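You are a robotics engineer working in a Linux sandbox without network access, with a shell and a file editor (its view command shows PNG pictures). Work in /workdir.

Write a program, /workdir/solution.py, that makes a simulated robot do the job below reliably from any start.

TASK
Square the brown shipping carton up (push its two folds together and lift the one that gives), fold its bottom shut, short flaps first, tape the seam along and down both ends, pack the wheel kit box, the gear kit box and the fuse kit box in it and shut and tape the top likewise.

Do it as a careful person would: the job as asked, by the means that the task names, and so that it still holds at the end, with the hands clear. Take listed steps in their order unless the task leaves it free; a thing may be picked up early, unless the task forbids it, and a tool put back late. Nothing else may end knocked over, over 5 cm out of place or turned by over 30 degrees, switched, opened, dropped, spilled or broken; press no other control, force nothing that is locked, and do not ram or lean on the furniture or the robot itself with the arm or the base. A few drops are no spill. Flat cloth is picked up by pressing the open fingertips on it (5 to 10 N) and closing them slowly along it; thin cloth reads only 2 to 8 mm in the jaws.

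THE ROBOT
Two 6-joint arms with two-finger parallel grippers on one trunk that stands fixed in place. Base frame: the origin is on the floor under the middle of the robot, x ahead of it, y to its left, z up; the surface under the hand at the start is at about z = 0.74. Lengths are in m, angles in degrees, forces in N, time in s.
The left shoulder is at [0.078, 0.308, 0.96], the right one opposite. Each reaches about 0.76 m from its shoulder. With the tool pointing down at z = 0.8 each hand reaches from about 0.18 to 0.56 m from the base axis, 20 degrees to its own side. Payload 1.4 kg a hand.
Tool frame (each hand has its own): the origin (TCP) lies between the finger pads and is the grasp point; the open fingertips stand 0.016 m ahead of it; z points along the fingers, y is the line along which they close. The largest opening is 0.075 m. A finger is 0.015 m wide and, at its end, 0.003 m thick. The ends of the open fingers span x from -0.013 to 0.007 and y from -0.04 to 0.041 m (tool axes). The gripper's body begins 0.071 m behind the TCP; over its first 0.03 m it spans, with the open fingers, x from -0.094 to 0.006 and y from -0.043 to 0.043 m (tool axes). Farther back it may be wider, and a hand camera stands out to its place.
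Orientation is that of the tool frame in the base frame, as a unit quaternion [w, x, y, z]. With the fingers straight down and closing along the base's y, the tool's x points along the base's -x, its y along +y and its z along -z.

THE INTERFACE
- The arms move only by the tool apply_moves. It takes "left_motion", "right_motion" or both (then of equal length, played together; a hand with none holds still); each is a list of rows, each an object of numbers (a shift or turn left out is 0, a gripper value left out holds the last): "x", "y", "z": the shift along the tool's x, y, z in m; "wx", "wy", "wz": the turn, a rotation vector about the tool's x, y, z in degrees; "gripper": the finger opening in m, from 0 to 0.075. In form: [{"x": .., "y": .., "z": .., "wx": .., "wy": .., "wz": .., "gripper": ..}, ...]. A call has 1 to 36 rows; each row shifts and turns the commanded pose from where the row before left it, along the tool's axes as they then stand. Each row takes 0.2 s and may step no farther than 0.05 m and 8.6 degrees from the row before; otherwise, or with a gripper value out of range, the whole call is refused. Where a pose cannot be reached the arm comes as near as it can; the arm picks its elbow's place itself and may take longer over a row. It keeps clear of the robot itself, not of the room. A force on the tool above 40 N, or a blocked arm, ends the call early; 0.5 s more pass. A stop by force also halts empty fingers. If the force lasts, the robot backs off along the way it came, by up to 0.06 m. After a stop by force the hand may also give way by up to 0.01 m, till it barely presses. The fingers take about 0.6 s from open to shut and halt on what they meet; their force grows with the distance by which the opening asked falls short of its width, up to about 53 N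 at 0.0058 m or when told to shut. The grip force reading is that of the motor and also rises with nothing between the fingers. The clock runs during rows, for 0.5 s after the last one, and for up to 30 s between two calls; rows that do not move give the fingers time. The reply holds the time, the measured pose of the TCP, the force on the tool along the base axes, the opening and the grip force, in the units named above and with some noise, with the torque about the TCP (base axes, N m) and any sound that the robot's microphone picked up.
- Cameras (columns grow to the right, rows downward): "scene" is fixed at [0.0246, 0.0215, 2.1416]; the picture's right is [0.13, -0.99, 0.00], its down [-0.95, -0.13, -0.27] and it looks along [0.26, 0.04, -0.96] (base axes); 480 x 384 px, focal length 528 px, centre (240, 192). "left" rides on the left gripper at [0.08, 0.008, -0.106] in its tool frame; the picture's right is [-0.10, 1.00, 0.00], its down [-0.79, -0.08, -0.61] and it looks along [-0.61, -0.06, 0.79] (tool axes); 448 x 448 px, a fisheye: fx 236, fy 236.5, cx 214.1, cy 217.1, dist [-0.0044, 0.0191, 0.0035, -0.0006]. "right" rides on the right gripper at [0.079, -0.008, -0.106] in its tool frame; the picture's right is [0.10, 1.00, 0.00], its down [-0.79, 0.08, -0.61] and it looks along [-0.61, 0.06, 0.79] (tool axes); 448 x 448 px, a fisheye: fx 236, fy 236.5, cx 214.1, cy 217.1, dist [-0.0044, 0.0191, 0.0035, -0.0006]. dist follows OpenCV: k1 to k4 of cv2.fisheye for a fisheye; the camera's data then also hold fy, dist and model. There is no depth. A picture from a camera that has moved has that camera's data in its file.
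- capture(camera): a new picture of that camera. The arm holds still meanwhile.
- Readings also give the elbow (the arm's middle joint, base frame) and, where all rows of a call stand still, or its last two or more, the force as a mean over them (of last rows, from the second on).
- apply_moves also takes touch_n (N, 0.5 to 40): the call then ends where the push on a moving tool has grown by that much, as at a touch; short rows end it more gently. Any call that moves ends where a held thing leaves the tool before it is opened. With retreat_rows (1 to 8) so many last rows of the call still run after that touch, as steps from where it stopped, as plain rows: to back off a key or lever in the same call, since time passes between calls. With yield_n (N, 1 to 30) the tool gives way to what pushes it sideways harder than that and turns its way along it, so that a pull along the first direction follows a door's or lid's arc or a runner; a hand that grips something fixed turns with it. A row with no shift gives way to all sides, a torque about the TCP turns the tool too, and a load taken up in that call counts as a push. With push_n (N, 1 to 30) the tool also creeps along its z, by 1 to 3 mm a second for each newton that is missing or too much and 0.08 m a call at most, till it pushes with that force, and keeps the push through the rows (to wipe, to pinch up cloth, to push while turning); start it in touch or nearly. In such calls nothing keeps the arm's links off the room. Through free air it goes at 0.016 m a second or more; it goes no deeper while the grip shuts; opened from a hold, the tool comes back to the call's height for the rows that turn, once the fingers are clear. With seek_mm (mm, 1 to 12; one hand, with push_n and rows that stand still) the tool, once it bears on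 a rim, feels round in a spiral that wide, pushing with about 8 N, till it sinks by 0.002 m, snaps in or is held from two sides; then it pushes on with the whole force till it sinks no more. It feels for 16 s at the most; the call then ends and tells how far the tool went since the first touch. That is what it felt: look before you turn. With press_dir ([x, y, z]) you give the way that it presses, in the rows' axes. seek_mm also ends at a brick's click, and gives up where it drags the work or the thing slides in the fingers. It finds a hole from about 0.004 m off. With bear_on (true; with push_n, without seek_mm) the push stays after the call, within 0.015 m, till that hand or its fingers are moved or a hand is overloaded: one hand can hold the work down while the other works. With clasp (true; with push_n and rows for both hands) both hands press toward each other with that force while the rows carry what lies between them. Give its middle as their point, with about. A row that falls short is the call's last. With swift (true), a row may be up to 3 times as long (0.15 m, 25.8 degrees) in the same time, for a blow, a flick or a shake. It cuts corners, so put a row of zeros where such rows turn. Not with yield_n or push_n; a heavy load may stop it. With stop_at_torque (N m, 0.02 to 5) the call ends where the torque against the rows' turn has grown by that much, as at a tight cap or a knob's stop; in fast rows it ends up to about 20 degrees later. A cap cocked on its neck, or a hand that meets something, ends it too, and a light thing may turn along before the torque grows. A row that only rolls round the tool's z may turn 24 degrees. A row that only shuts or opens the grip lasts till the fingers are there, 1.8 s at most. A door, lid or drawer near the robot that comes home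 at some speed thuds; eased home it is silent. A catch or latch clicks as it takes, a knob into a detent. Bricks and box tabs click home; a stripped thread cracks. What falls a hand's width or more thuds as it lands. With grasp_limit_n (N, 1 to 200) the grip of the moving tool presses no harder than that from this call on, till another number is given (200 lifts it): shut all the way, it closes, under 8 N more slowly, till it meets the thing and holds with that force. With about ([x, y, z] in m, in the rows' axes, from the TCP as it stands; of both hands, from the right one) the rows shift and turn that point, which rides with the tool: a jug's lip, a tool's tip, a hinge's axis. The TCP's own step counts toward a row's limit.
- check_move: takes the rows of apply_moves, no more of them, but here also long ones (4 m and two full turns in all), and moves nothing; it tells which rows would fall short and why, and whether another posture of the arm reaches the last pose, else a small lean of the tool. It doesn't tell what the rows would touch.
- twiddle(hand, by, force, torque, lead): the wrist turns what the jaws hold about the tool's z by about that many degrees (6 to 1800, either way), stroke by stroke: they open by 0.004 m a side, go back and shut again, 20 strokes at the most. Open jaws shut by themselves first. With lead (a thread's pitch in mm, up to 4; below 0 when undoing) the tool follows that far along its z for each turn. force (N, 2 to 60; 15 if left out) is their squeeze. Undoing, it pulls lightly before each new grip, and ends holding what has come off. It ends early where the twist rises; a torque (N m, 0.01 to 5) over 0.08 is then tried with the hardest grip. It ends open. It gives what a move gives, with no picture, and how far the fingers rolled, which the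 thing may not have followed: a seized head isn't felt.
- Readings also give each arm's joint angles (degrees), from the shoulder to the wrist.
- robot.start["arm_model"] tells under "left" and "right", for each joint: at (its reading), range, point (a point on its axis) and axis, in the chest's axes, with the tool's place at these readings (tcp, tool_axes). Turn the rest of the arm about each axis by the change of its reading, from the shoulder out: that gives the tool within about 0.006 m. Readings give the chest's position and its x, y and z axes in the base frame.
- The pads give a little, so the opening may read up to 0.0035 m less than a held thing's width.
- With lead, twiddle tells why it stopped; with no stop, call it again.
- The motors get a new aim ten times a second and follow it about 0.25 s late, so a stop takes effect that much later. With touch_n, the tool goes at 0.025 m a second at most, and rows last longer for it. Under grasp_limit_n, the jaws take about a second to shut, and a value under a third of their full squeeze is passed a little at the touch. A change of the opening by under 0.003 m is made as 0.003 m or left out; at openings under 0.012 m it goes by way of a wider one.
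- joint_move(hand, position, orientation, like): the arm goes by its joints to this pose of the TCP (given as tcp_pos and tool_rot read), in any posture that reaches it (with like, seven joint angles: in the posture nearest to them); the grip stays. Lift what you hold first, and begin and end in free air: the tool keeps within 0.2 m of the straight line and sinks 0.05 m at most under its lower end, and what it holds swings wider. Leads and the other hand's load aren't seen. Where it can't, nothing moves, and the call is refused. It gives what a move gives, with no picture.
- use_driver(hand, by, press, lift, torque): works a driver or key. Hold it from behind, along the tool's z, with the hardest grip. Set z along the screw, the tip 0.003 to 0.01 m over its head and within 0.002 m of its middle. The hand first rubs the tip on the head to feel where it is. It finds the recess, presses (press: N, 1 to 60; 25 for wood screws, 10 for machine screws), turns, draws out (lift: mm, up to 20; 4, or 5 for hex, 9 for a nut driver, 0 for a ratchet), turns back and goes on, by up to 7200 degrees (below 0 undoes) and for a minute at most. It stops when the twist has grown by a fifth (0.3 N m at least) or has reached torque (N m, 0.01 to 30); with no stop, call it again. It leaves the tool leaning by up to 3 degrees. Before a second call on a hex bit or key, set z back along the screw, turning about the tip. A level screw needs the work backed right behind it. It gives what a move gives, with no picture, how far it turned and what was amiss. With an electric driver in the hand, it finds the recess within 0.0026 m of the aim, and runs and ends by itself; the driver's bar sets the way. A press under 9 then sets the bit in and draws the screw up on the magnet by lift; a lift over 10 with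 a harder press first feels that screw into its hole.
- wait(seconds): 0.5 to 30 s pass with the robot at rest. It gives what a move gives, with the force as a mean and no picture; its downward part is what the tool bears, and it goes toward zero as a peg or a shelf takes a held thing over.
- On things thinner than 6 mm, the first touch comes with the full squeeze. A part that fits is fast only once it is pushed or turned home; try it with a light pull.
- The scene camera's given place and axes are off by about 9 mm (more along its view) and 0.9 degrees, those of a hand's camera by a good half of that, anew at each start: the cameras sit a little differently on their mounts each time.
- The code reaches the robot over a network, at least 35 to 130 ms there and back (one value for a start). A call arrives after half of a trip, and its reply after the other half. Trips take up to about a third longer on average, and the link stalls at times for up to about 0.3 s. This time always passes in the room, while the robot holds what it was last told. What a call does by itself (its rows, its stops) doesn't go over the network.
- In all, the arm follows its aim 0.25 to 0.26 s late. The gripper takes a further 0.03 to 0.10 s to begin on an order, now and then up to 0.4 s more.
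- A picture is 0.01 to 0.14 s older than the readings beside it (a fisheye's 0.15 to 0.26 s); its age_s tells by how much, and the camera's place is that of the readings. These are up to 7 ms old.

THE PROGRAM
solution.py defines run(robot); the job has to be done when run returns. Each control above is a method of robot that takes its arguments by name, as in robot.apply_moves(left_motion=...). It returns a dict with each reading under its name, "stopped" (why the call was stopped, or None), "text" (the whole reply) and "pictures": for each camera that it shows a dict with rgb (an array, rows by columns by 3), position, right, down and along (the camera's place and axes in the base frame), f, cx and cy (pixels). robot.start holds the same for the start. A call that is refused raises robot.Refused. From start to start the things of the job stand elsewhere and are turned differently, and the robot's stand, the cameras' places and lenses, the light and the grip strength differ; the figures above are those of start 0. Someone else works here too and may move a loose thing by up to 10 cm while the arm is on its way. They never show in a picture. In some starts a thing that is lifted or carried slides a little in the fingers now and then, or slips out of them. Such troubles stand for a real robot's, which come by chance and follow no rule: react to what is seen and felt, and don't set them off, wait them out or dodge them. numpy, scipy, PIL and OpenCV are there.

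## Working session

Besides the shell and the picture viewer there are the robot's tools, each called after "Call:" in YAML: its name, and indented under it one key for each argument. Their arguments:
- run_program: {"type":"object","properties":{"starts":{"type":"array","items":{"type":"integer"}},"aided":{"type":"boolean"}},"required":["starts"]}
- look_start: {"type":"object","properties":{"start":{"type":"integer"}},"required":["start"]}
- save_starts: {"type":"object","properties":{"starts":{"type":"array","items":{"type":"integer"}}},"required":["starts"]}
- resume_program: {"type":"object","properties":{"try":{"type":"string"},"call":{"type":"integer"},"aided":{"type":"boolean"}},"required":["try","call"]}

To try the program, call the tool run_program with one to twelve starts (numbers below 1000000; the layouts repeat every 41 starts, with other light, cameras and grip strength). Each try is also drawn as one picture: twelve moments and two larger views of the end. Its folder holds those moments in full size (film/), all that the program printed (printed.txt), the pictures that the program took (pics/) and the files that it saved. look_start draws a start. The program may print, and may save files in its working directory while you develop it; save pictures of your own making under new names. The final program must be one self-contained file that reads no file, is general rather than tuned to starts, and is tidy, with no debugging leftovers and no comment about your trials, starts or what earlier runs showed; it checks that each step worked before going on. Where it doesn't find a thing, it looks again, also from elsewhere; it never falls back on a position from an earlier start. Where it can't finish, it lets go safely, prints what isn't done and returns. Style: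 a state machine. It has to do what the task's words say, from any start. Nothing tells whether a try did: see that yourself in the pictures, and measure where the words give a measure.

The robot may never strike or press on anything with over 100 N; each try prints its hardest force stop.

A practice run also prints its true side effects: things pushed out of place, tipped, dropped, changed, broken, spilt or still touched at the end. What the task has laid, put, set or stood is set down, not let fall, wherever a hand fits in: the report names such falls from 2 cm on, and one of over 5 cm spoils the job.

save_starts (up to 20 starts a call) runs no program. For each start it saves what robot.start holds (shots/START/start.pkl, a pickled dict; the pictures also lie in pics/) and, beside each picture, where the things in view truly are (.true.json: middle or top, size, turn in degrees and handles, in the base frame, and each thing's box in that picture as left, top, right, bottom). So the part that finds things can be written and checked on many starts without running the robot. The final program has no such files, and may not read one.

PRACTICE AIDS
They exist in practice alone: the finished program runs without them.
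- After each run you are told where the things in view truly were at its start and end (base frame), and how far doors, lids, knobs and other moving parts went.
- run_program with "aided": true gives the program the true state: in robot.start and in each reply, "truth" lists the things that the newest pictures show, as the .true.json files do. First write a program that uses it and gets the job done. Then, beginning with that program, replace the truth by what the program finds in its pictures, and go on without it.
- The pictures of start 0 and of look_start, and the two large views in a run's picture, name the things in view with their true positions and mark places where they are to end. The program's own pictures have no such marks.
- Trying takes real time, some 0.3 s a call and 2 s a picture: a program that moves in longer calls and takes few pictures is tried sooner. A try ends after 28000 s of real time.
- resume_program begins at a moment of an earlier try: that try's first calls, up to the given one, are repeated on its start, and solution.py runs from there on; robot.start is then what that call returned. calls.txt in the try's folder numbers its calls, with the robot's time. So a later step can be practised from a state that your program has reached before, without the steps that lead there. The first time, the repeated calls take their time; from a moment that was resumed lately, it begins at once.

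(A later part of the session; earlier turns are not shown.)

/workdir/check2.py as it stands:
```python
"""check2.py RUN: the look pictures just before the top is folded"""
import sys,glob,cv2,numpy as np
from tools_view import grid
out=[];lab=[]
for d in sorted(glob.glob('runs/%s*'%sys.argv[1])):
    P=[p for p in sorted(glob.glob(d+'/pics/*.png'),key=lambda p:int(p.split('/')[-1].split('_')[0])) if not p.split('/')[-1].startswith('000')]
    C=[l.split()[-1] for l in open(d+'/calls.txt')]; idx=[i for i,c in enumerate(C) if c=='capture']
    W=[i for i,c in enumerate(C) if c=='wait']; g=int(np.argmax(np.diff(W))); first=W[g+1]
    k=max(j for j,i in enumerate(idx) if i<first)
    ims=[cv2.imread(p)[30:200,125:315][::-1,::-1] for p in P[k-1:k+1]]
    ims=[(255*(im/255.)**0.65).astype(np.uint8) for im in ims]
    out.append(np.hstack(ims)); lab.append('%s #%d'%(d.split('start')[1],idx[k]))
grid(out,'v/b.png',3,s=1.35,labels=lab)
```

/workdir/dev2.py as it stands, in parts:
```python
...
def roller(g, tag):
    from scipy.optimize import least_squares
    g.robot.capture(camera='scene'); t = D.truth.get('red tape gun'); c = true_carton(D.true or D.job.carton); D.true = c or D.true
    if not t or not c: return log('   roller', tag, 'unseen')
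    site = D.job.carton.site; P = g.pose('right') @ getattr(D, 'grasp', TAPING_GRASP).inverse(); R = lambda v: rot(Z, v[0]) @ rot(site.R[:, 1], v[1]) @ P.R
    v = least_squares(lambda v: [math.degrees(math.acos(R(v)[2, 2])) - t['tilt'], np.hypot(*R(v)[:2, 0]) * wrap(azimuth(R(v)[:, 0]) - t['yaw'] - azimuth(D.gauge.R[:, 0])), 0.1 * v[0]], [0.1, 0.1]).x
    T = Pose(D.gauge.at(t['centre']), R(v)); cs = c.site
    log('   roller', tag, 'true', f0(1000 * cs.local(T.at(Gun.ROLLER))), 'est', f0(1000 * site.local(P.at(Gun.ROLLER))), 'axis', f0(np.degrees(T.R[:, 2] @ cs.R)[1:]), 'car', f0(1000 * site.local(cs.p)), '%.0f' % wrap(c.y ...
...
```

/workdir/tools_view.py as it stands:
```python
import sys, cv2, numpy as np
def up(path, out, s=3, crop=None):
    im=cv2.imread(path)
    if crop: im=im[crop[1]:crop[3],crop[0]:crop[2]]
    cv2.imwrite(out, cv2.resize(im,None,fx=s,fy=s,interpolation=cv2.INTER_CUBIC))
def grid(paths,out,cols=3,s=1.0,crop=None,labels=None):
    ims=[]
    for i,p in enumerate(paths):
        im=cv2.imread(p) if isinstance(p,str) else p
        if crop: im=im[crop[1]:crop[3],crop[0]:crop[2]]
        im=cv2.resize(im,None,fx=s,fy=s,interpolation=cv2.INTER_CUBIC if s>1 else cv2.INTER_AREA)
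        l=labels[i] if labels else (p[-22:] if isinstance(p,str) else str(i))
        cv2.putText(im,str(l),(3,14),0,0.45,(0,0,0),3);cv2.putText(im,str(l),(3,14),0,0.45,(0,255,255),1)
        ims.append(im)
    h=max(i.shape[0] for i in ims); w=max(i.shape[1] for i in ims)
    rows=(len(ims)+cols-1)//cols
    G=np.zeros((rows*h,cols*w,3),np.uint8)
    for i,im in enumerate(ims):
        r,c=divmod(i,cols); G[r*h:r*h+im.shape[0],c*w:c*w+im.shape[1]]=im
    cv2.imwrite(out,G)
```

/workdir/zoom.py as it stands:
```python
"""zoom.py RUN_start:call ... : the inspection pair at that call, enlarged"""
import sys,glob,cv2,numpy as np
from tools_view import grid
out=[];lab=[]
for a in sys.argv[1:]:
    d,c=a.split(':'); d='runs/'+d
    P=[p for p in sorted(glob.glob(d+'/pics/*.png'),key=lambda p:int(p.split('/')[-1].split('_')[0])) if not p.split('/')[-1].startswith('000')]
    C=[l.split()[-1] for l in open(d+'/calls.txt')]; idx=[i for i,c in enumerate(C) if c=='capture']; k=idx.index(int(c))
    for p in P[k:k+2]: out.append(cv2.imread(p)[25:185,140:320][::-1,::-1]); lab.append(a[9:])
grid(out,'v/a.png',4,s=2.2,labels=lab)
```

View /workdir/v/a.png

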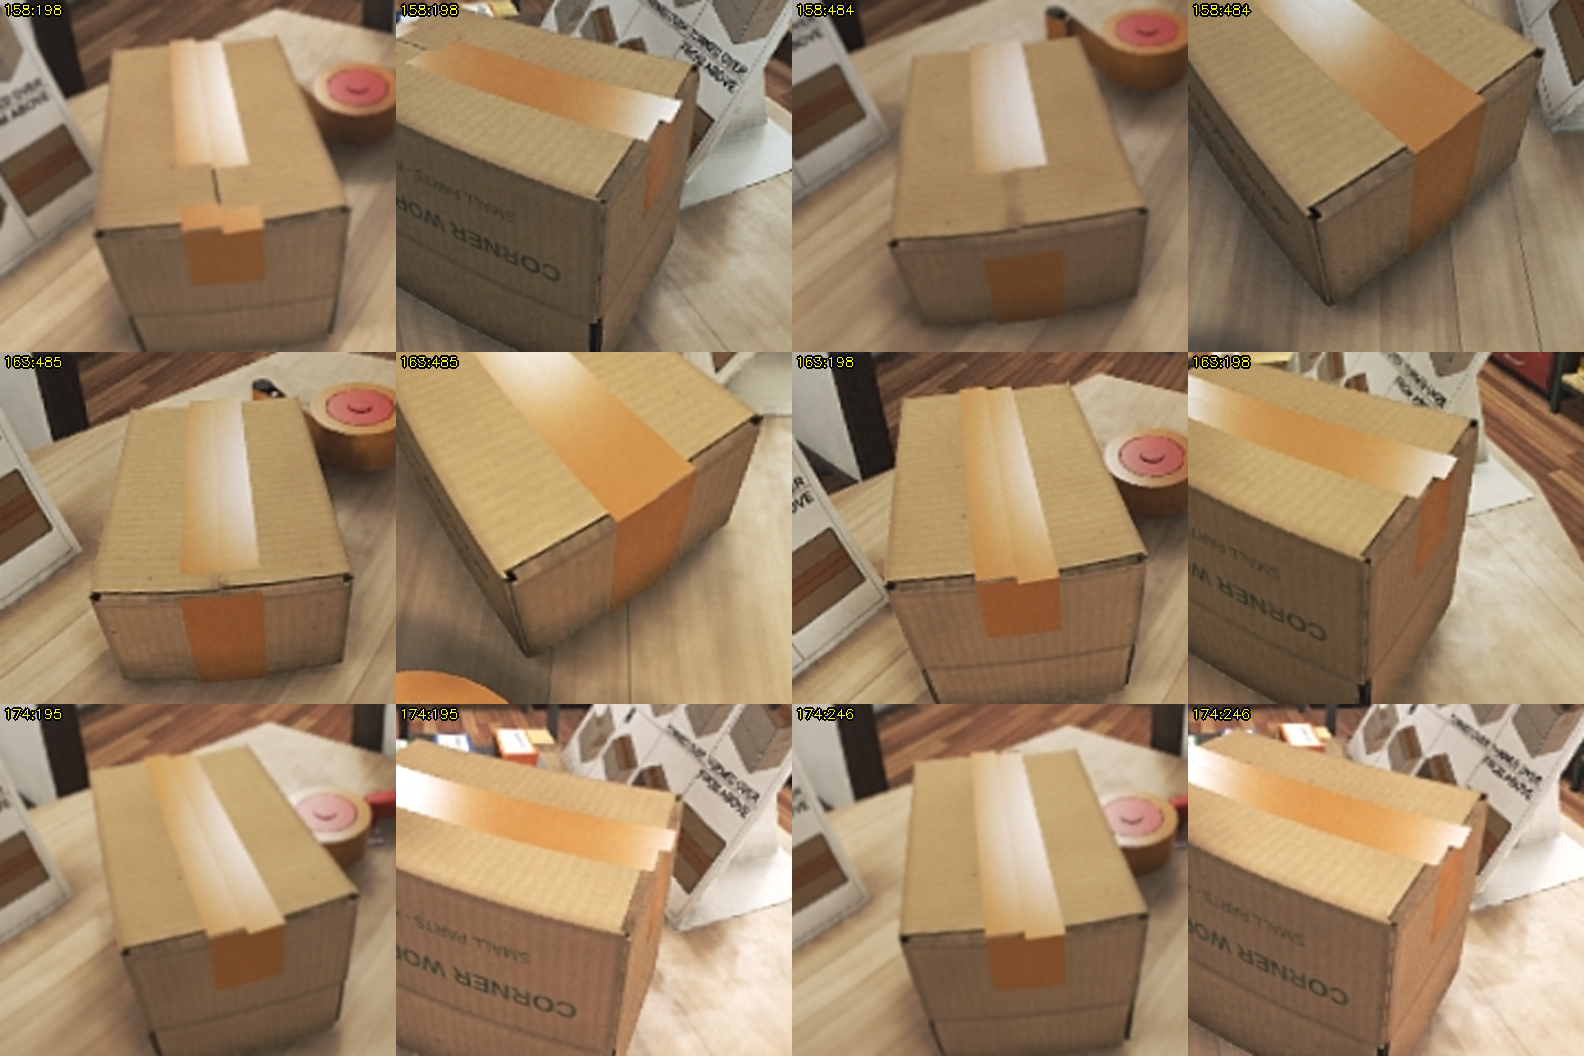

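```bash
cd /workdir; cat mk.sh dev2.py; cat t_tape3.py; ls runs | tail -60 | tr '\n' ' '
```

```text
#!/bin/bash
# mk.sh "dict(opts)" [ck.pkl,ck.pkl] [patch.py]  -> dev solution.py
(cat src/?_*.py dev2.py; echo "OPT = ${1:-{\}}"; echo "CHECKPOINT = ["; for c in ${2//,/ }; do echo "'$(base64 -w0 $c)',"; done; echo "]"; [ -n "$3" ] && cat $3) > solution.py
python3 -c "exec(open('solution.py').read())"; date

# ---------------------------------------------------------------- development only
import pickle, base64, time, traceback, sys, types
_LOG = []
def log(*a):
    if not _LOG: _LOG.append(open('log.txt', 'w'))
    print(*a, file=_LOG[0], flush=True)
def f3(v): return '[' + ' '.join('%.3f' % a for a in v) + ']'
def f0(v): return '[' + ' '.join('%d' % round(a) for a in v) + ']'
D = types.SimpleNamespace(truth={}, job=None, looks=[], gauge=Pose([0, 0, -0.004], np.eye(3)), state='', true=None)
class Counted:
    def __init__(s, robot, n=0):
        s.robot, s.n, s.start, s.Refused = robot, n, robot.start, robot.Refused
    def __getattr__(s, name):
        f = getattr(s.robot, name)
        def call(**k):
            s.n += 1
            r = f(**k)
            if name == 'capture': D.truth.update({t['name']: t for t in r.get('truth') or []})
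            else:
                D.truth = {}
                extra = [l for l in r['text'].split('\n') if l and not l.startswith(('stops so far', 'time', 'left_', 'right_', 'chest', 'left joints', 'right joints'))]
                if extra: log('   >> #%d' % s.n, ' | '.join(extra)[:200].replace('heard: ', '').replace('rip, ', 'r'))
            return r
        return call
def caller():
    f = sys._getframe(2)
    while f.f_code.co_name in ('move', 'send', '_send', 'trail', '<genexpr>'): f = f.f_back
    return '%s:%d' % (f.f_code.co_name, f.f_lineno - f.f_code.co_firstlineno)
_send0 = Rig.send
def _send(g, orders, options):
    try: _send0(g, orders, options)
    finally:
        for h in orders:
            P, G = g.pose(h), orders[h][-1].goal
            log('  . #%d %s %s p%s e%s er%s F%s ff%s g%.0f' % (g.robot.n, caller(), h[0], f3(P.at(TIP)), f0((P.at(TIP) - G.at(TIP)) * 1000), f0(rotvec(P.R @ G.R.T)), f0(g.reading[h + '_force']), f0(G.wrench[:3]), 1000 * g.width(h)))
    if re.match(OPT.get('peek', '$'), caller()): peek(caller())
    if re.match(OPT.get('roller', '$'), caller()): roller(g, caller())
    if g.held and re.match(OPT.get('inhand', '$'), caller()): inhand(g, caller())
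Rig.send = _send
NAMES = ('left', 'back', 'right', 'front')
def true_carton(prior):
    T = {k.replace('brown shipping carton', '').strip(): t for k, t in D.truth.items() if 'carton' in k}
    c = prior.but(flaps=prior.flaps.copy()); known = np.zeros((2, 4), bool)
    for w, n in enumerate(NAMES):
        if n + ' wall' in T: c.spread = 180 - T[n + ' wall']['now'] if n == 'back' else T[n + ' wall']['now']
        for e, m in enumerate(('bottom', 'top')):
            if '%s %s flap' % (n, m) in T: c.flaps[e, w] = T['%s %s flap' % (n, m)]['now']; known[e, w] = True
    A, B = [], []
    for w, n in enumerate(NAMES):
        t = T.get('' if n == 'front' else n + ' wall')
        if t: A.append(c.wall(w).mean(0)); B.append(t['centre'])
        for e, m in enumerate(('bottom', 'top')):
            t = T.get('%s %s flap' % (n, m))
            if t: A += [c.flap(e, w).mean(0), c.flap(e, w)[:2].mean(0)]; B += [t['centre'], t['pivot']]
    if len(A) < 4: return None
    A, B = np.array(A), D.gauge.at(np.array(B)); R = Rotation.align_vectors(B - B.mean(0), A - A.mean(0))[0].as_matrix()
    return c.but(pose=Pose(B.mean(0) - R @ A.mean(0), R), known=known)
def true_thing(thing):
    if isinstance(thing, Carton): return true_carton(thing)
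    t = D.truth.get('red tape gun' if isinstance(thing, Gun) else thing.name)
    if not t: return None
    p = np.array(t['centre']) - (0 if isinstance(thing, Gun) else thing.size[2] / 2) * Z
    return thing.but(pose=D.gauge @ Pose(p, rot(Z, t['yaw'])), tilt=t['tilt'])
def tell(t):
    if t is None: return 'None'
    s = '%s y%.0f' % (f3(t.pose.p), t.yaw)
    if isinstance(t, Carton):
        tilt = math.degrees(math.acos(min(1, np.abs(t.pose.R[2]).max())))
        s += ' t%d%s sp%.0f ' % (t.turns, '+%.0f' % tilt if tilt > 1.5 else '', t.spread) + ''.join(f0(f) if np.abs(f).max() > 2.5 else '-' for f in t.flaps)
    return s + (' tilt%d' % t.tilt if getattr(t, 'tilt', 0) else '')
def peek(tag):
    D.job.rig.robot.capture(camera='scene'); t = true_carton(D.true or D.job.carton); D.true = t or D.true
    log('   peek', tag, tell(t))
def inhand(g, tag):
    hand, thing, grasp = g.held; v = g.view(hand); t = D.truth.get('red tape gun' if isinstance(thing, Gun) else thing.name); P = g.pose(hand) @ grasp.inverse()
    D.looks.append(dict(state=D.state, n=g.robot.n, how='inhand', views=[pack_view(v)], prior=dump(thing.but(pose=P)), seen=None, true=None, truth=t))
    if t: log('   inhand', tag, f0(1000 * (P.local(D.gauge.at(t['centre'])) - (0 if isinstance(thing, Gun) else thing.size[2] / 2) * Z)), 'tilt %d/%d' % (t['tilt'], math.degrees(math.acos(np.clip(P.R[2, 2], -1, 1)))))
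def roller(g, tag):
    from scipy.optimize import least_squares
    g.robot.capture(camera='scene'); t = D.truth.get('red tape gun'); c = true_carton(D.true or D.job.carton); D.true = c or D.true
    if not t or not c: return log('   roller', tag, 'unseen')
    site = D.job.carton.site; P = g.pose('right') @ getattr(D, 'grasp', TAPING_GRASP).inverse(); R = lambda v: rot(Z, v[0]) @ rot(site.R[:, 1], v[1]) @ P.R
    v = least_squares(lambda v: [math.degrees(math.acos(R(v)[2, 2])) - t['tilt'], np.hypot(*R(v)[:2, 0]) * wrap(azimuth(R(v)[:, 0]) - t['yaw'] - azimuth(D.gauge.R[:, 0])), 0.1 * v[0]], [0.1, 0.1]).x
    T = Pose(D.gauge.at(t['centre']), R(v)); cs = c.site
    log('   roller', tag, 'true', f0(1000 * cs.local(T.at(Gun.ROLLER))), 'est', f0(1000 * site.local(P.at(Gun.ROLLER))), 'axis', f0(np.degrees(T.R[:, 2] @ cs.R)[1:]), 'car', f0(1000 * site.local(cs.p)), '%.0f' % wrap(c.yaw - D.job.carton.yaw, 180))
_gs = grasp_seen
def grasp_seen(rig):
    D.grasp = _gs(rig); log('   slip', f0(1000 * (rig.held[2].p - D.grasp.p))); return D.grasp
def pack_view(v):
    return dict(png=cv2.imencode('.png', v.rgb)[1].tobytes(), hand=v.hand, q=v.q, p=v.pose.p, R=v.pose.R, focal=v.focal, centre=v.centre, lens=v.lens)
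def dump(t): return t and dict(vars(t), pose=(t.pose.p, t.pose.R), cls=type(t).__name__)
def watch(cls, name):
    plain = getattr(cls, name)
    def method(self, views, *a, **k):
        if getattr(D, 'busy', 0): return plain(self, views, *a, **k)
        D.busy = 1; t0 = time.time()
        try: seen = plain(self, views, *a, **k)
        finally: D.busy = 0
        true = true_thing((D.true or self) if cls is Carton else self)
        if cls is Carton and true: D.true = true
        if cls is Carton and true and true.turns == 3 and D.state == 'pack':
            K = {k.name[0]: f0(1000 * true.site.local(t.pose.p)) for k in D.job.kits for t in [true_thing(k)] if t and true.holds(t)}
            if K: log('  inside', K)
        D.looks.append(dict(state=D.state, n=D.job.rig.robot.n, how=name, views=[pack_view(v) for v in views] if name != 'found' or cls is Carton or D.state != 'survey' else None, prior=dump(self), seen=dump(seen), true=dump(true)))
        err = ''
        if true and seen:
            err = ' e%s %.0f' % (f0(1000 * (seen.pose.p - true.pose.p)[:2]), wrap(seen.yaw - true.yaw, 180))
            if cls is Carton and true.spread > 10: err += ' s%.0f f%s' % (seen.spread - true.spread, f0((seen.flaps - true.flaps)[true.turns // 2]))
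        log('  %s %s %s%s fit%.2f' % (name[0], getattr(self, 'name', cls.__name__)[:3], tell(true) if true else '?' + tell(seen), err, seen.fit if seen else 0))
        if true and name == 'refined' and cls.__name__ in OPT.get('truth', '') and (cls is not Carton or true.spread > 10):
            if cls is Carton:
                R = rot(Z, true.yaw - 90) @ rot(Y, 90 * true.turns) @ Carton().pose.R
                return true.but(pose=Pose(true.pose.p, R)).rested()
            return true
        return seen
    setattr(cls, name, method)
for _c in (Carton, Gun, Kit):
    for _n in ('found', 'refined', 'checked'): watch(_c, _n)
_tc = Carton.bare_spots
def _bare_spots(c, views):
    out = _tc(c, views); log('  tape [%d]' % out, ''.join(s[0] for s in D.job.rig.heard)); return out
Carton.bare_spots = _bare_spots
_print = print
def print(*a, **k):
    if not k: log('!!', *a)
    _print(*a, **k)
_view0 = Rig.view
def _view(g, hand):
    v = _view0(g, hand)
    if D.state == 'survey': D.early = {**getattr(D, 'early', {}), **D.truth}; D.truth = dict(D.early)
    return v
Rig.view = _view
def gauge(job):
    P = [(t.pose.p, s.pose.p) for s in job.kits + [job.carton] * 3 for t in [true_thing(s)] if t and np.linalg.norm(t.pose.p - s.pose.p) < 0.04]
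    if len(P) < 4: return
    A, B = (np.array(P)[:, k, :2] @ [1, 1j] for k in (0, 1)); w = np.angle(np.vdot(A - A.mean(), B - B.mean())); t = B.mean() - np.exp(1j * w) * A.mean()
    D.gauge = Pose([t.real, t.imag, -0.004], rot(Z, math.degrees(w))); log('  gauge %s %.1f' % (f3(D.gauge.p), math.degrees(w)))
def freeze(o):
    if isinstance(o, Pose): return ('#P', o.p, o.R, o.wrench)
    if isinstance(o, Order): return ('#O', [freeze(x) for x in o])
    if isinstance(o, (Thing, Arm, Rig, Job)): return ('#C', type(o).__name__, {k: freeze(v) for k, v in vars(o).items() if k not in ('robot', 'views')})
    if type(o) is dict: return {k: freeze(v) for k, v in o.items() if k not in ('pictures', 'truth')}
    if type(o) in (list, tuple): return [freeze(x) for x in o]
    return o
def thaw(o):
    if type(o) is tuple and o and type(o[0]) is str:
        if o[0] == '#P': return Pose(*o[1:])
        if o[0] == '#O': return Order(*thaw(o[1]))
        if o[0] == '#C':
            c = globals()[o[1]]; x = c.__new__(c); vars(x).update(thaw(o[2])); return x
    if type(o) is dict: return {k: thaw(v) for k, v in o.items()}
    if type(o) is list: return [thaw(x) for x in o]
    return o
def traced(name, f):
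    @functools.wraps(f)
    def state(job):
        D.state = name; n = job.rig.robot.n
        if name not in ('look', 'decide'): log('== %s #%d t%.0f' % (name, n, job.rig.reading['time']))
        if name != 'survey' and n != getattr(D, 'saved', 0):
            D.saved = n
            pickle.dump(dict(job=freeze(job), n=n, state=name, gauge=freeze(D.gauge), true=freeze(D.true)), open('ck_%d.pkl' % n, 'wb'))
        if eval(OPT.get('stop', '0'), globals(), dict(job=job, state=name)): return None
        out = f(job)
        if name == 'survey': gauge(job)
        return out
    return state
def run(robot):
    if CHECKPOINT:
        ck = min((pickle.loads(base64.b64decode(c)) for c in CHECKPOINT), key=lambda c: abs(thaw(c['job']).rig.reading['time'] - robot.start['time'])); init = Rig.__init__; Rig.__init__ = lambda g, r: None; job = Job(robot); Rig.__init__ = init; vars(job).update(vars(thaw(ck['job'])))
        job.rig.robot = Counted(robot, ck['n']); D.gauge, D.true = thaw(ck['gauge']), thaw(ck['true']); Job.survey = functools.wraps(Job.survey)(lambda j: getattr(j, ck['state'])); job.tries['survey'] = 0; job.tries[ck['state']] -= 1
    else: job = Job(Counted(robot))
    D.job = job
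    for name in STATES:
        if hasattr(Job, name) and not (CHECKPOINT and name == 'survey'): setattr(Job, name, traced(name, getattr(Job, name)))
    try: job.run()
    except Exception: log('!!', [(x.name, x.lineno) for x in traceback.extract_tb(sys.exc_info()[2])][2:], repr(sys.exc_info()[1])[:200])
    log('== end #%d t%.0f' % (job.rig.robot.n, job.rig.reading['time']))
    pickle.dump(D.looks, open('looks.pkl', 'wb'))
STATES = 'survey look decide lay open square tumble pack fold_short fold_long tape inspect put_back recover give_up'.split()
import sys,glob,pickle,json
exec(open('/workdir/data.py').read())
for _f in ('e_skills','f_job'): exec(open('/workdir/src/%s.py'%_f).read())
s=open('dev2.py').read(); exec(s[s.index('def thaw'):s.index('def traced')])
def inspections(pattern):
    for d in sorted(glob.glob('runs/%s'%pattern)):
        if not os.path.exists(d+'/log.txt'): continue
        P=[p for p in sorted(glob.glob(d+'/pics/*.png'),key=lambda p:int(p.split('/')[-1].split('_')[0])) if not p.split('/')[-1].startswith('000')]
        T=[int(l.split()[0]) for l in open(d+'/calls.txt') if 'capture' in l]
        L=[l for l in open(d+'/log.txt') if l.startswith('==')]
        for a,b in zip(L,L[1:]):
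            if not a.startswith('== inspect'): continue
            n=int(re.search(r'#(\d+)',b)[1])
            if not os.path.exists(d+'/ck_%d.pkl'%n): continue
            job=thaw(pickle.load(open(d+'/ck_%d.pkl'%n,'rb'))['job']); V=[]
            off=len(P)-len(T)
            for i in [i for i,c in enumerate(T) if c<=n][-2:]:
                p=P[i+off]; j=json.load(open(p[:-3]+'json')); hand=p.split('_')[-1][:-4]; arm=job.rig.arms[hand]
                pic=dict(j,rgb=cv2.imread(p)[...,::-1].copy()); v=View(pic,hand,arm.joints(picture_pose(pic)@arm.mount.inverse())); v.pose=camera_pose(hand,v.q,arm.mount,arm.errors); V.append(v)
            yield '%s#%d'%(d[5:].replace('_start','s'),n),job.carton,V
if __name__=='__main__':
    ims=[];lab=[]
    for name,c,V in inspections(sys.argv[1]):
        row=[]
        for v,side in zip(V,(1,-1)):
            cc=c.fitted([v],c)
            s=np.arange(-0.05,0.0601,0.001)[::-1]; x=np.arange(-0.085,0.0851,0.001)
            pts=np.stack(np.broadcast_arrays(x[None],side*0.113,s[:,None]),-1)
            row.append(v.colours(cc.site.at(pts))[...,::-1].clip(0,255).astype(np.uint8))
            if side==-1: name+=' %.2f'%(unit(v.pose.p-cc.site.at((0,-0.113,0.03)))@cc.site.R@-Y)
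        ims.append(cv2.resize(np.hstack(row),None,fx=1.15,fy=1.15)); lab.append(name)
    grid(ims,'v/a.png',4,labels=lab)
064_start49 064_start53 064_start62 064_start64 064_start74 064_start78 064_start80 065_start49 066_start64 067_start80 068_start121 068_start142 068_start49 068_start53 068_start62 068_start64 068_start78 068_start80 069_start64 070_start64 071_start102 071_start121 071_start142 071_start64 071_start80 071_start83 071_start86 071_start87 071_start91 071_start93 071_start95 071_start99 072_start99 073_start83 074_start91 075_start83 076_start123 076_start126 076_start138 076_start141 076_start145 076_start147 076_start149 076_start150 076_start152 076_start153 076_start154 076_start157 077_start158 077_start159 077_start161 077_start162 077_start163 077_start172 077_start174 077_start176 077_start179 077_start185 077_start191 077_start197 
```

```bash
cd /workdir; export OMP_NUM_THREADS=1; grep -h -A45 '^== tape' runs/071_start86/log.txt | grep -v '^  [rcf] ' | sed -n 8,46p | cut -c1-150; cat > pt/split.py <<'E'
_trail = trail
def trail(rig, *keys, step=0.005):
    for k in keys:
        out = _trail(rig, k, step=step); roller(rig, 'key')
    return out
E
./mk.sh "dict(stop='job.taped or job.tries[\"tape\"]>0 and state==\"decide\"')" "" pt/split.py
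```

```text
  . #151 take:7 r p[0.468 -0.584 0.750] e[0 2 1] er[0 -1 0] F[0 -1 2] ff[0 0 0] g75
  . #153 move_gun:3 r p[0.423 -0.557 0.757] e[-4 3 -4] er[0 1 0] F[8 -4 -6] ff[0 0 -4] g22
  . #154 put:3 r p[0.425 -0.559 0.755] e[-2 2 -4] er[0 0 0] F[6 -3 -6] ff[0 0 -4] g22
  . #155 put:4 r p[0.426 -0.560 0.752] e[-1 1 3] er[0 0 0] F[-2 0 6] ff[0 0 2] g22
  . #157 put:11 r p[0.427 -0.562 0.781] e[0 -2 -3] er[-1 0 0] F[0 1 -2] ff[0 0 0] g58
  . #158 put:12 r p[0.429 -0.563 0.822] e[1 -3 -2] er[-1 0 0] F[0 1 -2] ff[0 0 0] g58
  . #159 views_of:1 r p[0.445 -0.505 0.953] e[-1 1 -4] er[0 0 0] F[0 0 -4] ff[0 0 0] g75
  . #161 take:2 r p[0.425 -0.559 0.830] e[-3 2 5] er[-1 0 2] F[0 1 2] ff[0 0 0] g75
  . #162 take:3 r p[0.427 -0.559 0.809] e[-1 2 -1] er[0 0 0] F[0 1 3] ff[0 0 0] g75
  . #164 take:7 r p[0.426 -0.559 0.750] e[-1 0 0] er[0 0 0] F[0 0 3] ff[0 0 0] g75
  . #166 tape:10 r p[0.428 -0.532 0.949] e[0 -2 -1] er[-1 0 0] F[0 0 -6] ff[0 0 -4] g22
  . #167 tape:4 r p[0.578 -0.292 1.189] e[-6 3 -2] er[1 2 -1] F[-6 2 -9] ff[0 0 -4] g22
   slip [1 1 1]
  . #169 tape:7 r p[0.581 -0.294 1.024] e[-2 1 -4] er[0 1 0] F[8 -4 -2] ff[0 0 -4] g22
   >> #170 rrip
  . #170 tape:8 r p[0.554 -0.259 1.102] e[-1 2 1] er[0 0 0] F[8 -3 1] ff[0 0 -4] g22
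   roller tape:8 true [-6 -109 70] est [-8 -108 61] axis [-2 1] car [3 0 -1] 0
   >> #172 rrip
  . #172 tape:12 r p[0.467 -0.155 1.110] e[4 -2 1] er[-1 -2 0] F[5 0 5] ff[0 0 4] g22
   roller tape:12 true [-3 -48 65] est [-3 -50 60] axis [0 1] car [3 0 -1] 0
  . #174 tape:14 l p[0.403 -0.115 0.936] e[1 -2 -7] er[0 0 1] F[-1 1 -4] ff[0 0 0] g52
  . #175 tape:15 l p[0.463 -0.014 0.951] e[8 7 -3] er[1 -1 2] F[-7 3 -3] ff[0 0 0] g0
  . #176 tape:16 l p[0.417 -0.046 0.920] e[-7 2 2] er[-1 2 -1] F[-1 4 24] ff[0 0 16] g0
   >> #177 rrrrrip
  . #177 tape:17 r p[0.293 0.032 1.036] e[1 -4 -1] er[-2 0 -1] F[0 -5 3] ff[0 0 4] g22
   roller tape:17 true [-10 76 65] est [-14 74 63] axis [0 2] car [1 0 -1] -0
   >> #179 rrrip
  . #179 tape:18 r p[0.274 0.059 0.981] e[1 -1 2] er[-1 -1 0] F[-4 9 -4] ff[-4 5 -4] g22
   roller tape:18 true [-4 127 -5] est [-7 119 -9] axis [3 2] car [6 -9 -1] 4
  . #181 tape:22 r p[0.284 0.048 0.993] e[1 -1 1] er[-1 -1 0] F[-2 2 -8] ff[-3 4 -4] g22
  . #182 tape:22 r p[0.292 0.041 1.002] e[1 0 2] er[-1 -1 0] F[-3 3 -8] ff[-3 4 -4] g22
  . #183 tape:22 r p[0.299 0.033 1.010] e[2 0 2] er[-1 -1 0] F[-3 4 -8] ff[-3 4 -4] g22
   >> #184 snap
  . #184 tape:22 r p[0.305 0.026 1.016] e[0 0 2] er[-1 -1 1] F[-4 4 -8] ff[-3 4 -4] g22
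  . #185 tape:23 r p[0.266 0.070 1.005] e[-4 3 -1] er[0 0 1] F[1 -6 -6] ff[0 0 -4] g22
--
== tape #419 t943
  . #420 hold_shut:1 l p[0.403 -0.095 0.918] e[-4 9 -10] er[2 1 -1] F[5 -6 1] ff[0 0 0] g70
  . #421 hold_shut:2 l p[0.412 -0.102 0.849] e[4 1 -1] er[0 -1 1] F[0 1 15] ff[0 0 10] g69
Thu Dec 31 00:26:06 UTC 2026
```

Call:
run_program:
  starts: [158,163,176,161]
  aided: true

```text
start 158: the program ran to its end; ended at 456 s after 228 calls; force stops 0; side effects: none; picture: runs/078_start158/film.png
truly, at the start (base frame, m): brown shipping carton middle [0.377, -0.129, 0.742], turned -81.0 degrees; wheel kit box middle [0.425, 0.235, 0.765], turned -90.0 degrees; brown shipping carton inside top [0.333, -0.136, 0.818], turned -81.0 degrees; gear kit box middle [0.517, 0.235, 0.768], turned -90.0 degrees; fuse kit box middle [0.337, 0.235, 0.762], turned -90.0 degrees; brown shipping carton left wall middle [0.372, -0.094, 0.748], turned to 2.0 degrees (shut 90.0, open 0.0); brown shipping carton front bottom flap middle [0.29, -0.143, 0.742], turned to 0.0 degrees (shut 90.0, open 0.0); brown shipping carton left bottom flap middle [0.288, -0.107, 0.748], turned to 0.0 degrees (shut 90.0, open 0.0); brown shipping carton back wall middle [0.401, -0.277, 0.751], turned to 178.0 degrees (shut 90.0, open 0.0); brown shipping carton back bottom flap middle [0.313, -0.291, 0.751], turned to 0.0 degrees (shut 90.0, open 0.0); brown shipping carton front top flap middle [0.465, -0.115, 0.742], turned to 0.0 degrees (shut 90.0, open 0.0); brown shipping carton left top flap middle [0.456, -0.081, 0.748], turned to 0.0 degrees (shut 90.0, open 0.0); brown shipping carton back top flap middle [0.489, -0.263, 0.751], turned to 0.0 degrees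 (shut 90.0, open 0.0); order board middle [0.425, 0.235, 0.744], turned -90.0 degrees; red tape gun middle [0.409, -0.465, 0.769], turned 12.0 degrees; oak board middle [0.35, 0.49, 0.865], turned -90.0 degrees
truly, at the end (base frame, m): brown shipping carton middle [0.379, -0.216, 0.866], turned -47.0 degrees; wheel kit box middle [0.425, 0.235, 0.765], turned -90.0 degrees; brown shipping carton inside top [0.434, -0.164, 0.911], turned -47.0 degrees; gear kit box middle [0.517, 0.235, 0.768], turned -90.0 degrees; fuse kit box middle [0.337, 0.235, 0.762], turned -90.0 degrees; brown shipping carton right bottom flap middle [0.489, -0.219, 0.908], turned to 97.3 degrees (shut 90.0, open 0.0); brown shipping carton front bottom flap middle [0.406, -0.19, 0.917], turned to 90.5 degrees (shut 90.0, open 0.0); brown shipping carton right wall middle [0.514, -0.247, 0.866], turned to 87.4 degrees (shut 90.0, open 0.0); brown shipping carton back bottom flap middle [0.467, -0.142, 0.917], turned to 90.5 degrees (shut 90.0, open 0.0); brown shipping carton left bottom flap middle [0.385, -0.113, 0.908], turned to 98.3 degrees (shut 90.0, open 0.0); brown shipping carton left wall middle [0.36, -0.085, 0.866], turned to 87.4 degrees (shut 90.0, open 0.0); brown shipping carton back wall middle [0.495, -0.116, 0.866], turned to 92.6 degrees (shut 90.0, open 0.0); brown shipping carton right top flap middle [0.514, -0.247, 0.782], turned to 0.0 degrees (shut 90.0, open 0.0); red tape gun middle [0.398, -0.437, 0.769], turned 34.0 degrees; brown shipping carton front top flap middle [0.379, -0.216, 0.778], turned to 0.4 degrees (shut 90.0, open 0.0); brown shipping carton left top flap middle [0.36, -0.085, 0.782], turned to 0.4 degrees (shut 90.0, open 0.0)
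truly, parts that move: brown shipping carton left wall turns from 90 (shut) to 0 (open) degrees: 2 at the start, 2 to 135 on the way, 87.4 at the end; brown shipping carton front bottom flap turns from 90 (shut) to 0 (open) degrees: 0 at the start, -1.5 to 90.5 on the way, 90.5 at the end; brown shipping carton left bottom flap turns from 90 (shut) to 0 (open) degrees: 0 at the start, 0 to 163 on the way, 98.3 at the end; brown shipping carton back wall turns from 90 (shut) to 0 (open) degrees: 178 at the start, 45 to 178 on the way, 92.6 at the end; brown shipping carton back bottom flap turns from 90 (shut) to 0 (open) degrees: 0 at the start, -1.8 to 90.5 on the way, 90.5 at the end; brown shipping carton front top flap turns from 90 (shut) to 0 (open) degrees: 0 at the start, -1.2 to 4.5 on the way, 0.4 at the end; brown shipping carton left top flap turns from 90 (shut) to 0 (open) degrees: 0 at the start, 0 to 0.4 on the way, 0.4 at the end; brown shipping carton back top flap turns from 90 (shut) to 0 (open) degrees: 0 at the start, -1.7 to 1.8 on the way, -0.5 at the end

start 163: the program ran to its end; ended at 458 s after 228 calls; force stops 0; side effects: none; picture: runs/078_start163/film.png
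truly, at the start (base frame, m): brown shipping carton middle [0.375, -0.06, 0.742], turned -90.0 degrees; wheel kit box middle [0.375, 0.285, 0.765], turned -90.0 degrees; brown shipping carton inside top [0.33, -0.06, 0.818], turned -90.0 degrees; gear kit box middle [0.467, 0.285, 0.768], turned -90.0 degrees; fuse kit box middle [0.287, 0.285, 0.762], turned -90.0 degrees; order board middle [0.375, 0.285, 0.744], turned -90.0 degrees; brown shipping carton left bottom flap middle [0.29, -0.025, 0.748], turned to 0.0 degrees (shut 90.0, open 0.0); brown shipping carton front bottom flap middle [0.286, -0.06, 0.742], turned to 0.0 degrees (shut 90.0, open 0.0); brown shipping carton left wall middle [0.375, -0.025, 0.748], turned to 2.0 degrees (shut 90.0, open 0.0); brown shipping carton back bottom flap middle [0.286, -0.21, 0.751], turned to 0.0 degrees (shut 90.0, open 0.0); sanding block middle [0.46, 0.5, 0.865], turned -90.0 degrees; brown shipping carton back wall middle [0.375, -0.21, 0.751], turned to 178.0 degrees (shut 90.0, open 0.0); brown shipping carton left top flap middle [0.46, -0.025, 0.748], turned to 0.0 degrees (shut 90.0, open 0.0); brown shipping carton front top flap middle [0.464, -0.06, 0.742], turned to 0.0 degrees (shut 90.0, open 0.0); oak board middle [0.3, 0.54, 0.865], turned -90.0 degrees; brown shipping carton back top flap middle [0.464, -0.21, 0.751], turned to 0.0 degrees (shut 90.0, open 0.0)
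truly, at the end (base frame, m): brown shipping carton middle [0.4, -0.209, 0.866], turned -45.0 degrees; wheel kit box middle [0.375, 0.285, 0.765], turned -90.0 degrees; brown shipping carton inside top [0.454, -0.154, 0.911], turned -45.0 degrees; gear kit box middle [0.467, 0.285, 0.768], turned -90.0 degrees; fuse kit box middle [0.287, 0.285, 0.762], turned -90.0 degrees; brown shipping carton right bottom flap middle [0.51, -0.207, 0.908], turned to 97.2 degrees (shut 90.0, open 0.0); brown shipping carton front bottom flap middle [0.427, -0.182, 0.917], turned to 90.5 degrees (shut 90.0, open 0.0); brown shipping carton right wall middle [0.536, -0.235, 0.866], turned to 87.4 degrees (shut 90.0, open 0.0); brown shipping carton back bottom flap middle [0.485, -0.131, 0.917], turned to 90.5 degrees (shut 90.0, open 0.0); brown shipping carton left bottom flap middle [0.402, -0.106, 0.908], turned to 98.0 degrees (shut 90.0, open 0.0); brown shipping carton left wall middle [0.376, -0.078, 0.866], turned to 87.4 degrees (shut 90.0, open 0.0); brown shipping carton back wall middle [0.512, -0.104, 0.866], turned to 92.6 degrees (shut 90.0, open 0.0); brown shipping carton right top flap middle [0.536, -0.235, 0.782], turned to 0.0 degrees (shut 90.0, open 0.0); red tape gun middle [0.396, -0.393, 0.769], turned 36.0 degrees; brown shipping carton front top flap middle [0.4, -0.209, 0.778], turned to 0.5 degrees (shut 90.0, open 0.0); brown shipping carton left top flap middle [0.376, -0.078, 0.782], turned to -0.0 degrees (shut 90.0, open 0.0)
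truly, parts that move: brown shipping carton left bottom flap turns from 90 (shut) to 0 (open) degrees: 0 at the start, 0 to 162.3 on the way, 98 at the end; brown shipping carton front bottom flap turns from 90 (shut) to 0 (open) degrees: 0 at the start, 0 to 90.5 on the way, 90.5 at the end; brown shipping carton left wall turns from 90 (shut) to 0 (open) degrees: 2 at the start, 2 to 135 on the way, 87.4 at the end; brown shipping carton back bottom flap turns from 90 (shut) to 0 (open) degrees: 0 at the start, 0 to 90.5 on the way, 90.5 at the end; brown shipping carton back wall turns from 90 (shut) to 0 (open) degrees: 178 at the start, 45 to 178 on the way, 92.6 at the end; brown shipping carton left top flap turns from 90 (shut) to 0 (open) degrees: 0 at the start, 0 to 0 on the way, -0 at the end; brown shipping carton front top flap turns from 90 (shut) to 0 (open) degrees: 0 at the start, -0.7 to 4.9 on the way, 0.5 at the end; brown shipping carton back top flap turns from 90 (shut) to 0 (open) degrees: 0 at the start, -1.3 to 2 on the way, -0.5 at the end

start 176: the program ran to its end; ended at 461 s after 226 calls; force stops 0; side effects: none; picture: runs/078_start176/film.png
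truly, at the start (base frame, m): brown shipping carton middle [0.4, -0.076, 0.742], turned -100.0 degrees; wheel kit box middle [0.425, 0.285, 0.765], turned -90.0 degrees; brown shipping carton inside top [0.357, -0.069, 0.818], turned -100.0 degrees; gear kit box middle [0.517, 0.285, 0.768], turned -90.0 degrees; fuse kit box middle [0.337, 0.285, 0.762], turned -90.0 degrees; order board middle [0.425, 0.285, 0.744], turned -90.0 degrees; brown shipping carton front bottom flap middle [0.313, -0.061, 0.742], turned to 0.0 degrees (shut 90.0, open 0.0); brown shipping carton left bottom flap middle [0.323, -0.027, 0.748], turned to 0.0 degrees (shut 90.0, open 0.0); brown shipping carton back bottom flap middle [0.288, -0.209, 0.751], turned to 0.0 degrees (shut 90.0, open 0.0); brown shipping carton left wall middle [0.406, -0.042, 0.748], turned to 2.0 degrees (shut 90.0, open 0.0); brown shipping carton back wall middle [0.375, -0.224, 0.751], turned to 178.0 degrees (shut 90.0, open 0.0); oak board middle [0.35, 0.54, 0.865], turned -90.0 degrees; brown shipping carton front top flap middle [0.488, -0.091, 0.742], turned to 0.0 degrees (shut 90.0, open 0.0); brown shipping carton left top flap middle [0.49, -0.056, 0.748], turned to 0.0 degrees (shut 90.0, open 0.0); sanding block middle [0.51, 0.5, 0.865], turned -90.0 degrees; brown shipping carton back top flap middle [0.463, -0.239, 0.751], turned to 0.0 degrees (shut 90.0, open 0.0)
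truly, at the end (base frame, m): brown shipping carton middle [0.399, -0.195, 0.866], turned -47.0 degrees; wheel kit box middle [0.425, 0.285, 0.765], turned -90.0 degrees; brown shipping carton inside top [0.455, -0.142, 0.911], turned -47.0 degrees; gear kit box middle [0.517, 0.285, 0.768], turned -90.0 degrees; fuse kit box middle [0.337, 0.285, 0.762], turned -90.0 degrees; brown shipping carton right bottom flap middle [0.508, -0.197, 0.908], turned to 98.4 degrees (shut 90.0, open 0.0); brown shipping carton front bottom flap middle [0.427, -0.169, 0.917], turned to 90.6 degrees (shut 90.0, open 0.0); brown shipping carton right wall middle [0.533, -0.225, 0.866], turned to 88.5 degrees (shut 90.0, open 0.0); brown shipping carton back bottom flap middle [0.486, -0.118, 0.917], turned to 90.7 degrees (shut 90.0, open 0.0); brown shipping carton left bottom flap middle [0.405, -0.09, 0.908], turned to 98.1 degrees (shut 90.0, open 0.0); brown shipping carton left wall middle [0.38, -0.062, 0.866], turned to 88.5 degrees (shut 90.0, open 0.0); brown shipping carton back wall middle [0.514, -0.092, 0.866], turned to 91.5 degrees (shut 90.0, open 0.0); brown shipping carton right top flap middle [0.533, -0.225, 0.782], turned to -0.0 degrees (shut 90.0, open 0.0); red tape gun middle [0.442, -0.388, 0.769], turned 46.0 degrees; brown shipping carton front top flap middle [0.399, -0.196, 0.778], turned to -1.3 degrees (shut 90.0, open 0.0); brown shipping carton back top flap middle [0.513, -0.093, 0.778], turned to 1.4 degrees (shut 90.0, open 0.0)
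truly, parts that move: brown shipping carton front bottom flap turns from 90 (shut) to 0 (open) degrees: 0 at the start, -0.4 to 90.7 on the way, 90.6 at the end; brown shipping carton left bottom flap turns from 90 (shut) to 0 (open) degrees: 0 at the start, 0 to 163 on the way, 98.1 at the end; brown shipping carton back bottom flap turns from 90 (shut) to 0 (open) degrees: 0 at the start, -3 to 90.7 on the way, 90.7 at the end; brown shipping carton left wall turns from 90 (shut) to 0 (open) degrees: 2 at the start, 2 to 135 on the way, 88.5 at the end; brown shipping carton back wall turns from 90 (shut) to 0 (open) degrees: 178 at the start, 45 to 178 on the way, 91.5 at the end; brown shipping carton front top flap turns from 90 (shut) to 0 (open) degrees: 0 at the start, -1.5 to 3.2 on the way, -1.3 at the end; brown shipping carton left top flap turns from 90 (shut) to 0 (open) degrees: 0 at the start, 0 to 0 on the way, 0 at the end; brown shipping carton back top flap turns from 90 (shut) to 0 (open) degrees: 0 at the start, -1.2 to 2.2 on the way, 1.4 at the end

start 161: the program ran to its end; ended at 490 s after 233 calls; force stops 0; side effects: none; picture: runs/078_start161/film.png
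truly, at the start (base frame, m): brown shipping carton middle [0.493, -0.099, 0.742], turned -86.0 degrees; wheel kit box middle [0.475, 0.235, 0.765], turned -90.0 degrees; brown shipping carton inside top [0.448, -0.103, 0.818], turned -86.0 degrees; gear kit box middle [0.567, 0.235, 0.768], turned -90.0 degrees; fuse kit box middle [0.387, 0.235, 0.762], turned -90.0 degrees; brown shipping carton left bottom flap middle [0.405, -0.071, 0.748], turned to 0.0 degrees (shut 90.0, open 0.0); brown shipping carton front bottom flap middle [0.404, -0.106, 0.742], turned to 0.0 degrees (shut 90.0, open 0.0); order board middle [0.475, 0.235, 0.744], turned -90.0 degrees; brown shipping carton left wall middle [0.49, -0.064, 0.748], turned to 2.0 degrees (shut 90.0, open 0.0); brown shipping carton back bottom flap middle [0.416, -0.255, 0.751], turned to 0.0 degrees (shut 90.0, open 0.0); brown shipping carton back wall middle [0.504, -0.249, 0.751], turned to 178.0 degrees (shut 90.0, open 0.0); brown shipping carton left top flap middle [0.575, -0.058, 0.748], turned to 0.0 degrees (shut 90.0, open 0.0); brown shipping carton front top flap middle [0.581, -0.092, 0.742], turned to 0.0 degrees (shut 90.0, open 0.0); oak board middle [0.4, 0.49, 0.865], turned -90.0 degrees; sanding block middle [0.56, 0.45, 0.865], turned -90.0 degrees; brown shipping carton back top flap middle [0.593, -0.242, 0.751], turned to 0.0 degrees (shut 90.0, open 0.0)
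truly, at the end (base frame, m): brown shipping carton middle [0.388, -0.206, 0.866], turned -45.0 degrees; wheel kit box middle [0.475, 0.235, 0.765], turned -90.0 degrees; brown shipping carton inside top [0.442, -0.152, 0.911], turned -45.0 degrees; gear kit box middle [0.567, 0.235, 0.768], turned -90.0 degrees; fuse kit box middle [0.387, 0.235, 0.762], turned -90.0 degrees; brown shipping carton right bottom flap middle [0.498, -0.205, 0.908], turned to 97.6 degrees (shut 90.0, open 0.0); brown shipping carton front bottom flap middle [0.415, -0.179, 0.917], turned to 90.5 degrees (shut 90.0, open 0.0); brown shipping carton right wall middle [0.524, -0.233, 0.866], turned to 87.4 degrees (shut 90.0, open 0.0); brown shipping carton back bottom flap middle [0.474, -0.129, 0.917], turned to 90.5 degrees (shut 90.0, open 0.0); brown shipping carton left bottom flap middle [0.391, -0.103, 0.908], turned to 98.4 degrees (shut 90.0, open 0.0); brown shipping carton left wall middle [0.366, -0.075, 0.866], turned to 87.4 degrees (shut 90.0, open 0.0); brown shipping carton back wall middle [0.501, -0.102, 0.866], turned to 92.6 degrees (shut 90.0, open 0.0); brown shipping carton right top flap middle [0.523, -0.233, 0.782], turned to 0.0 degrees (shut 90.0, open 0.0); red tape gun middle [0.46, -0.442, 0.769], turned 37.0 degrees; brown shipping carton front top flap middle [0.388, -0.205, 0.778], turned to 0.8 degrees (shut 90.0, open 0.0); brown shipping carton back top flap middle [0.501, -0.102, 0.778], turned to -0.4 degrees (shut 90.0, open 0.0)
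truly, parts that move: brown shipping carton left bottom flap turns from 90 (shut) to 0 (open) degrees: 0 at the start, 0 to 163 on the way, 98.4 at the end; brown shipping carton front bottom flap turns from 90 (shut) to 0 (open) degrees: 0 at the start, -0.1 to 90.5 on the way, 90.5 at the end; brown shipping carton left wall turns from 90 (shut) to 0 (open) degrees: 2 at the start, 2 to 135 on the way, 87.4 at the end; brown shipping carton back bottom flap turns from 90 (shut) to 0 (open) degrees: 0 at the start, -1.5 to 90.5 on the way, 90.5 at the end; brown shipping carton back wall turns from 90 (shut) to 0 (open) degrees: 178 at the start, 45 to 178 on the way, 92.6 at the end; brown shipping carton left top flap turns from 90 (shut) to 0 (open) degrees: 0 at the start, 0 to 0 on the way, 0 at the end; brown shipping carton front top flap turns from 90 (shut) to 0 (open) degrees: 0 at the start, -1.4 to 4.5 on the way, 0.8 at the end; brown shipping carton back top flap turns from 90 (shut) to 0 (open) degrees: 0 at the start, -0.8 to 2.2 on the way, -0.4 at the end
```

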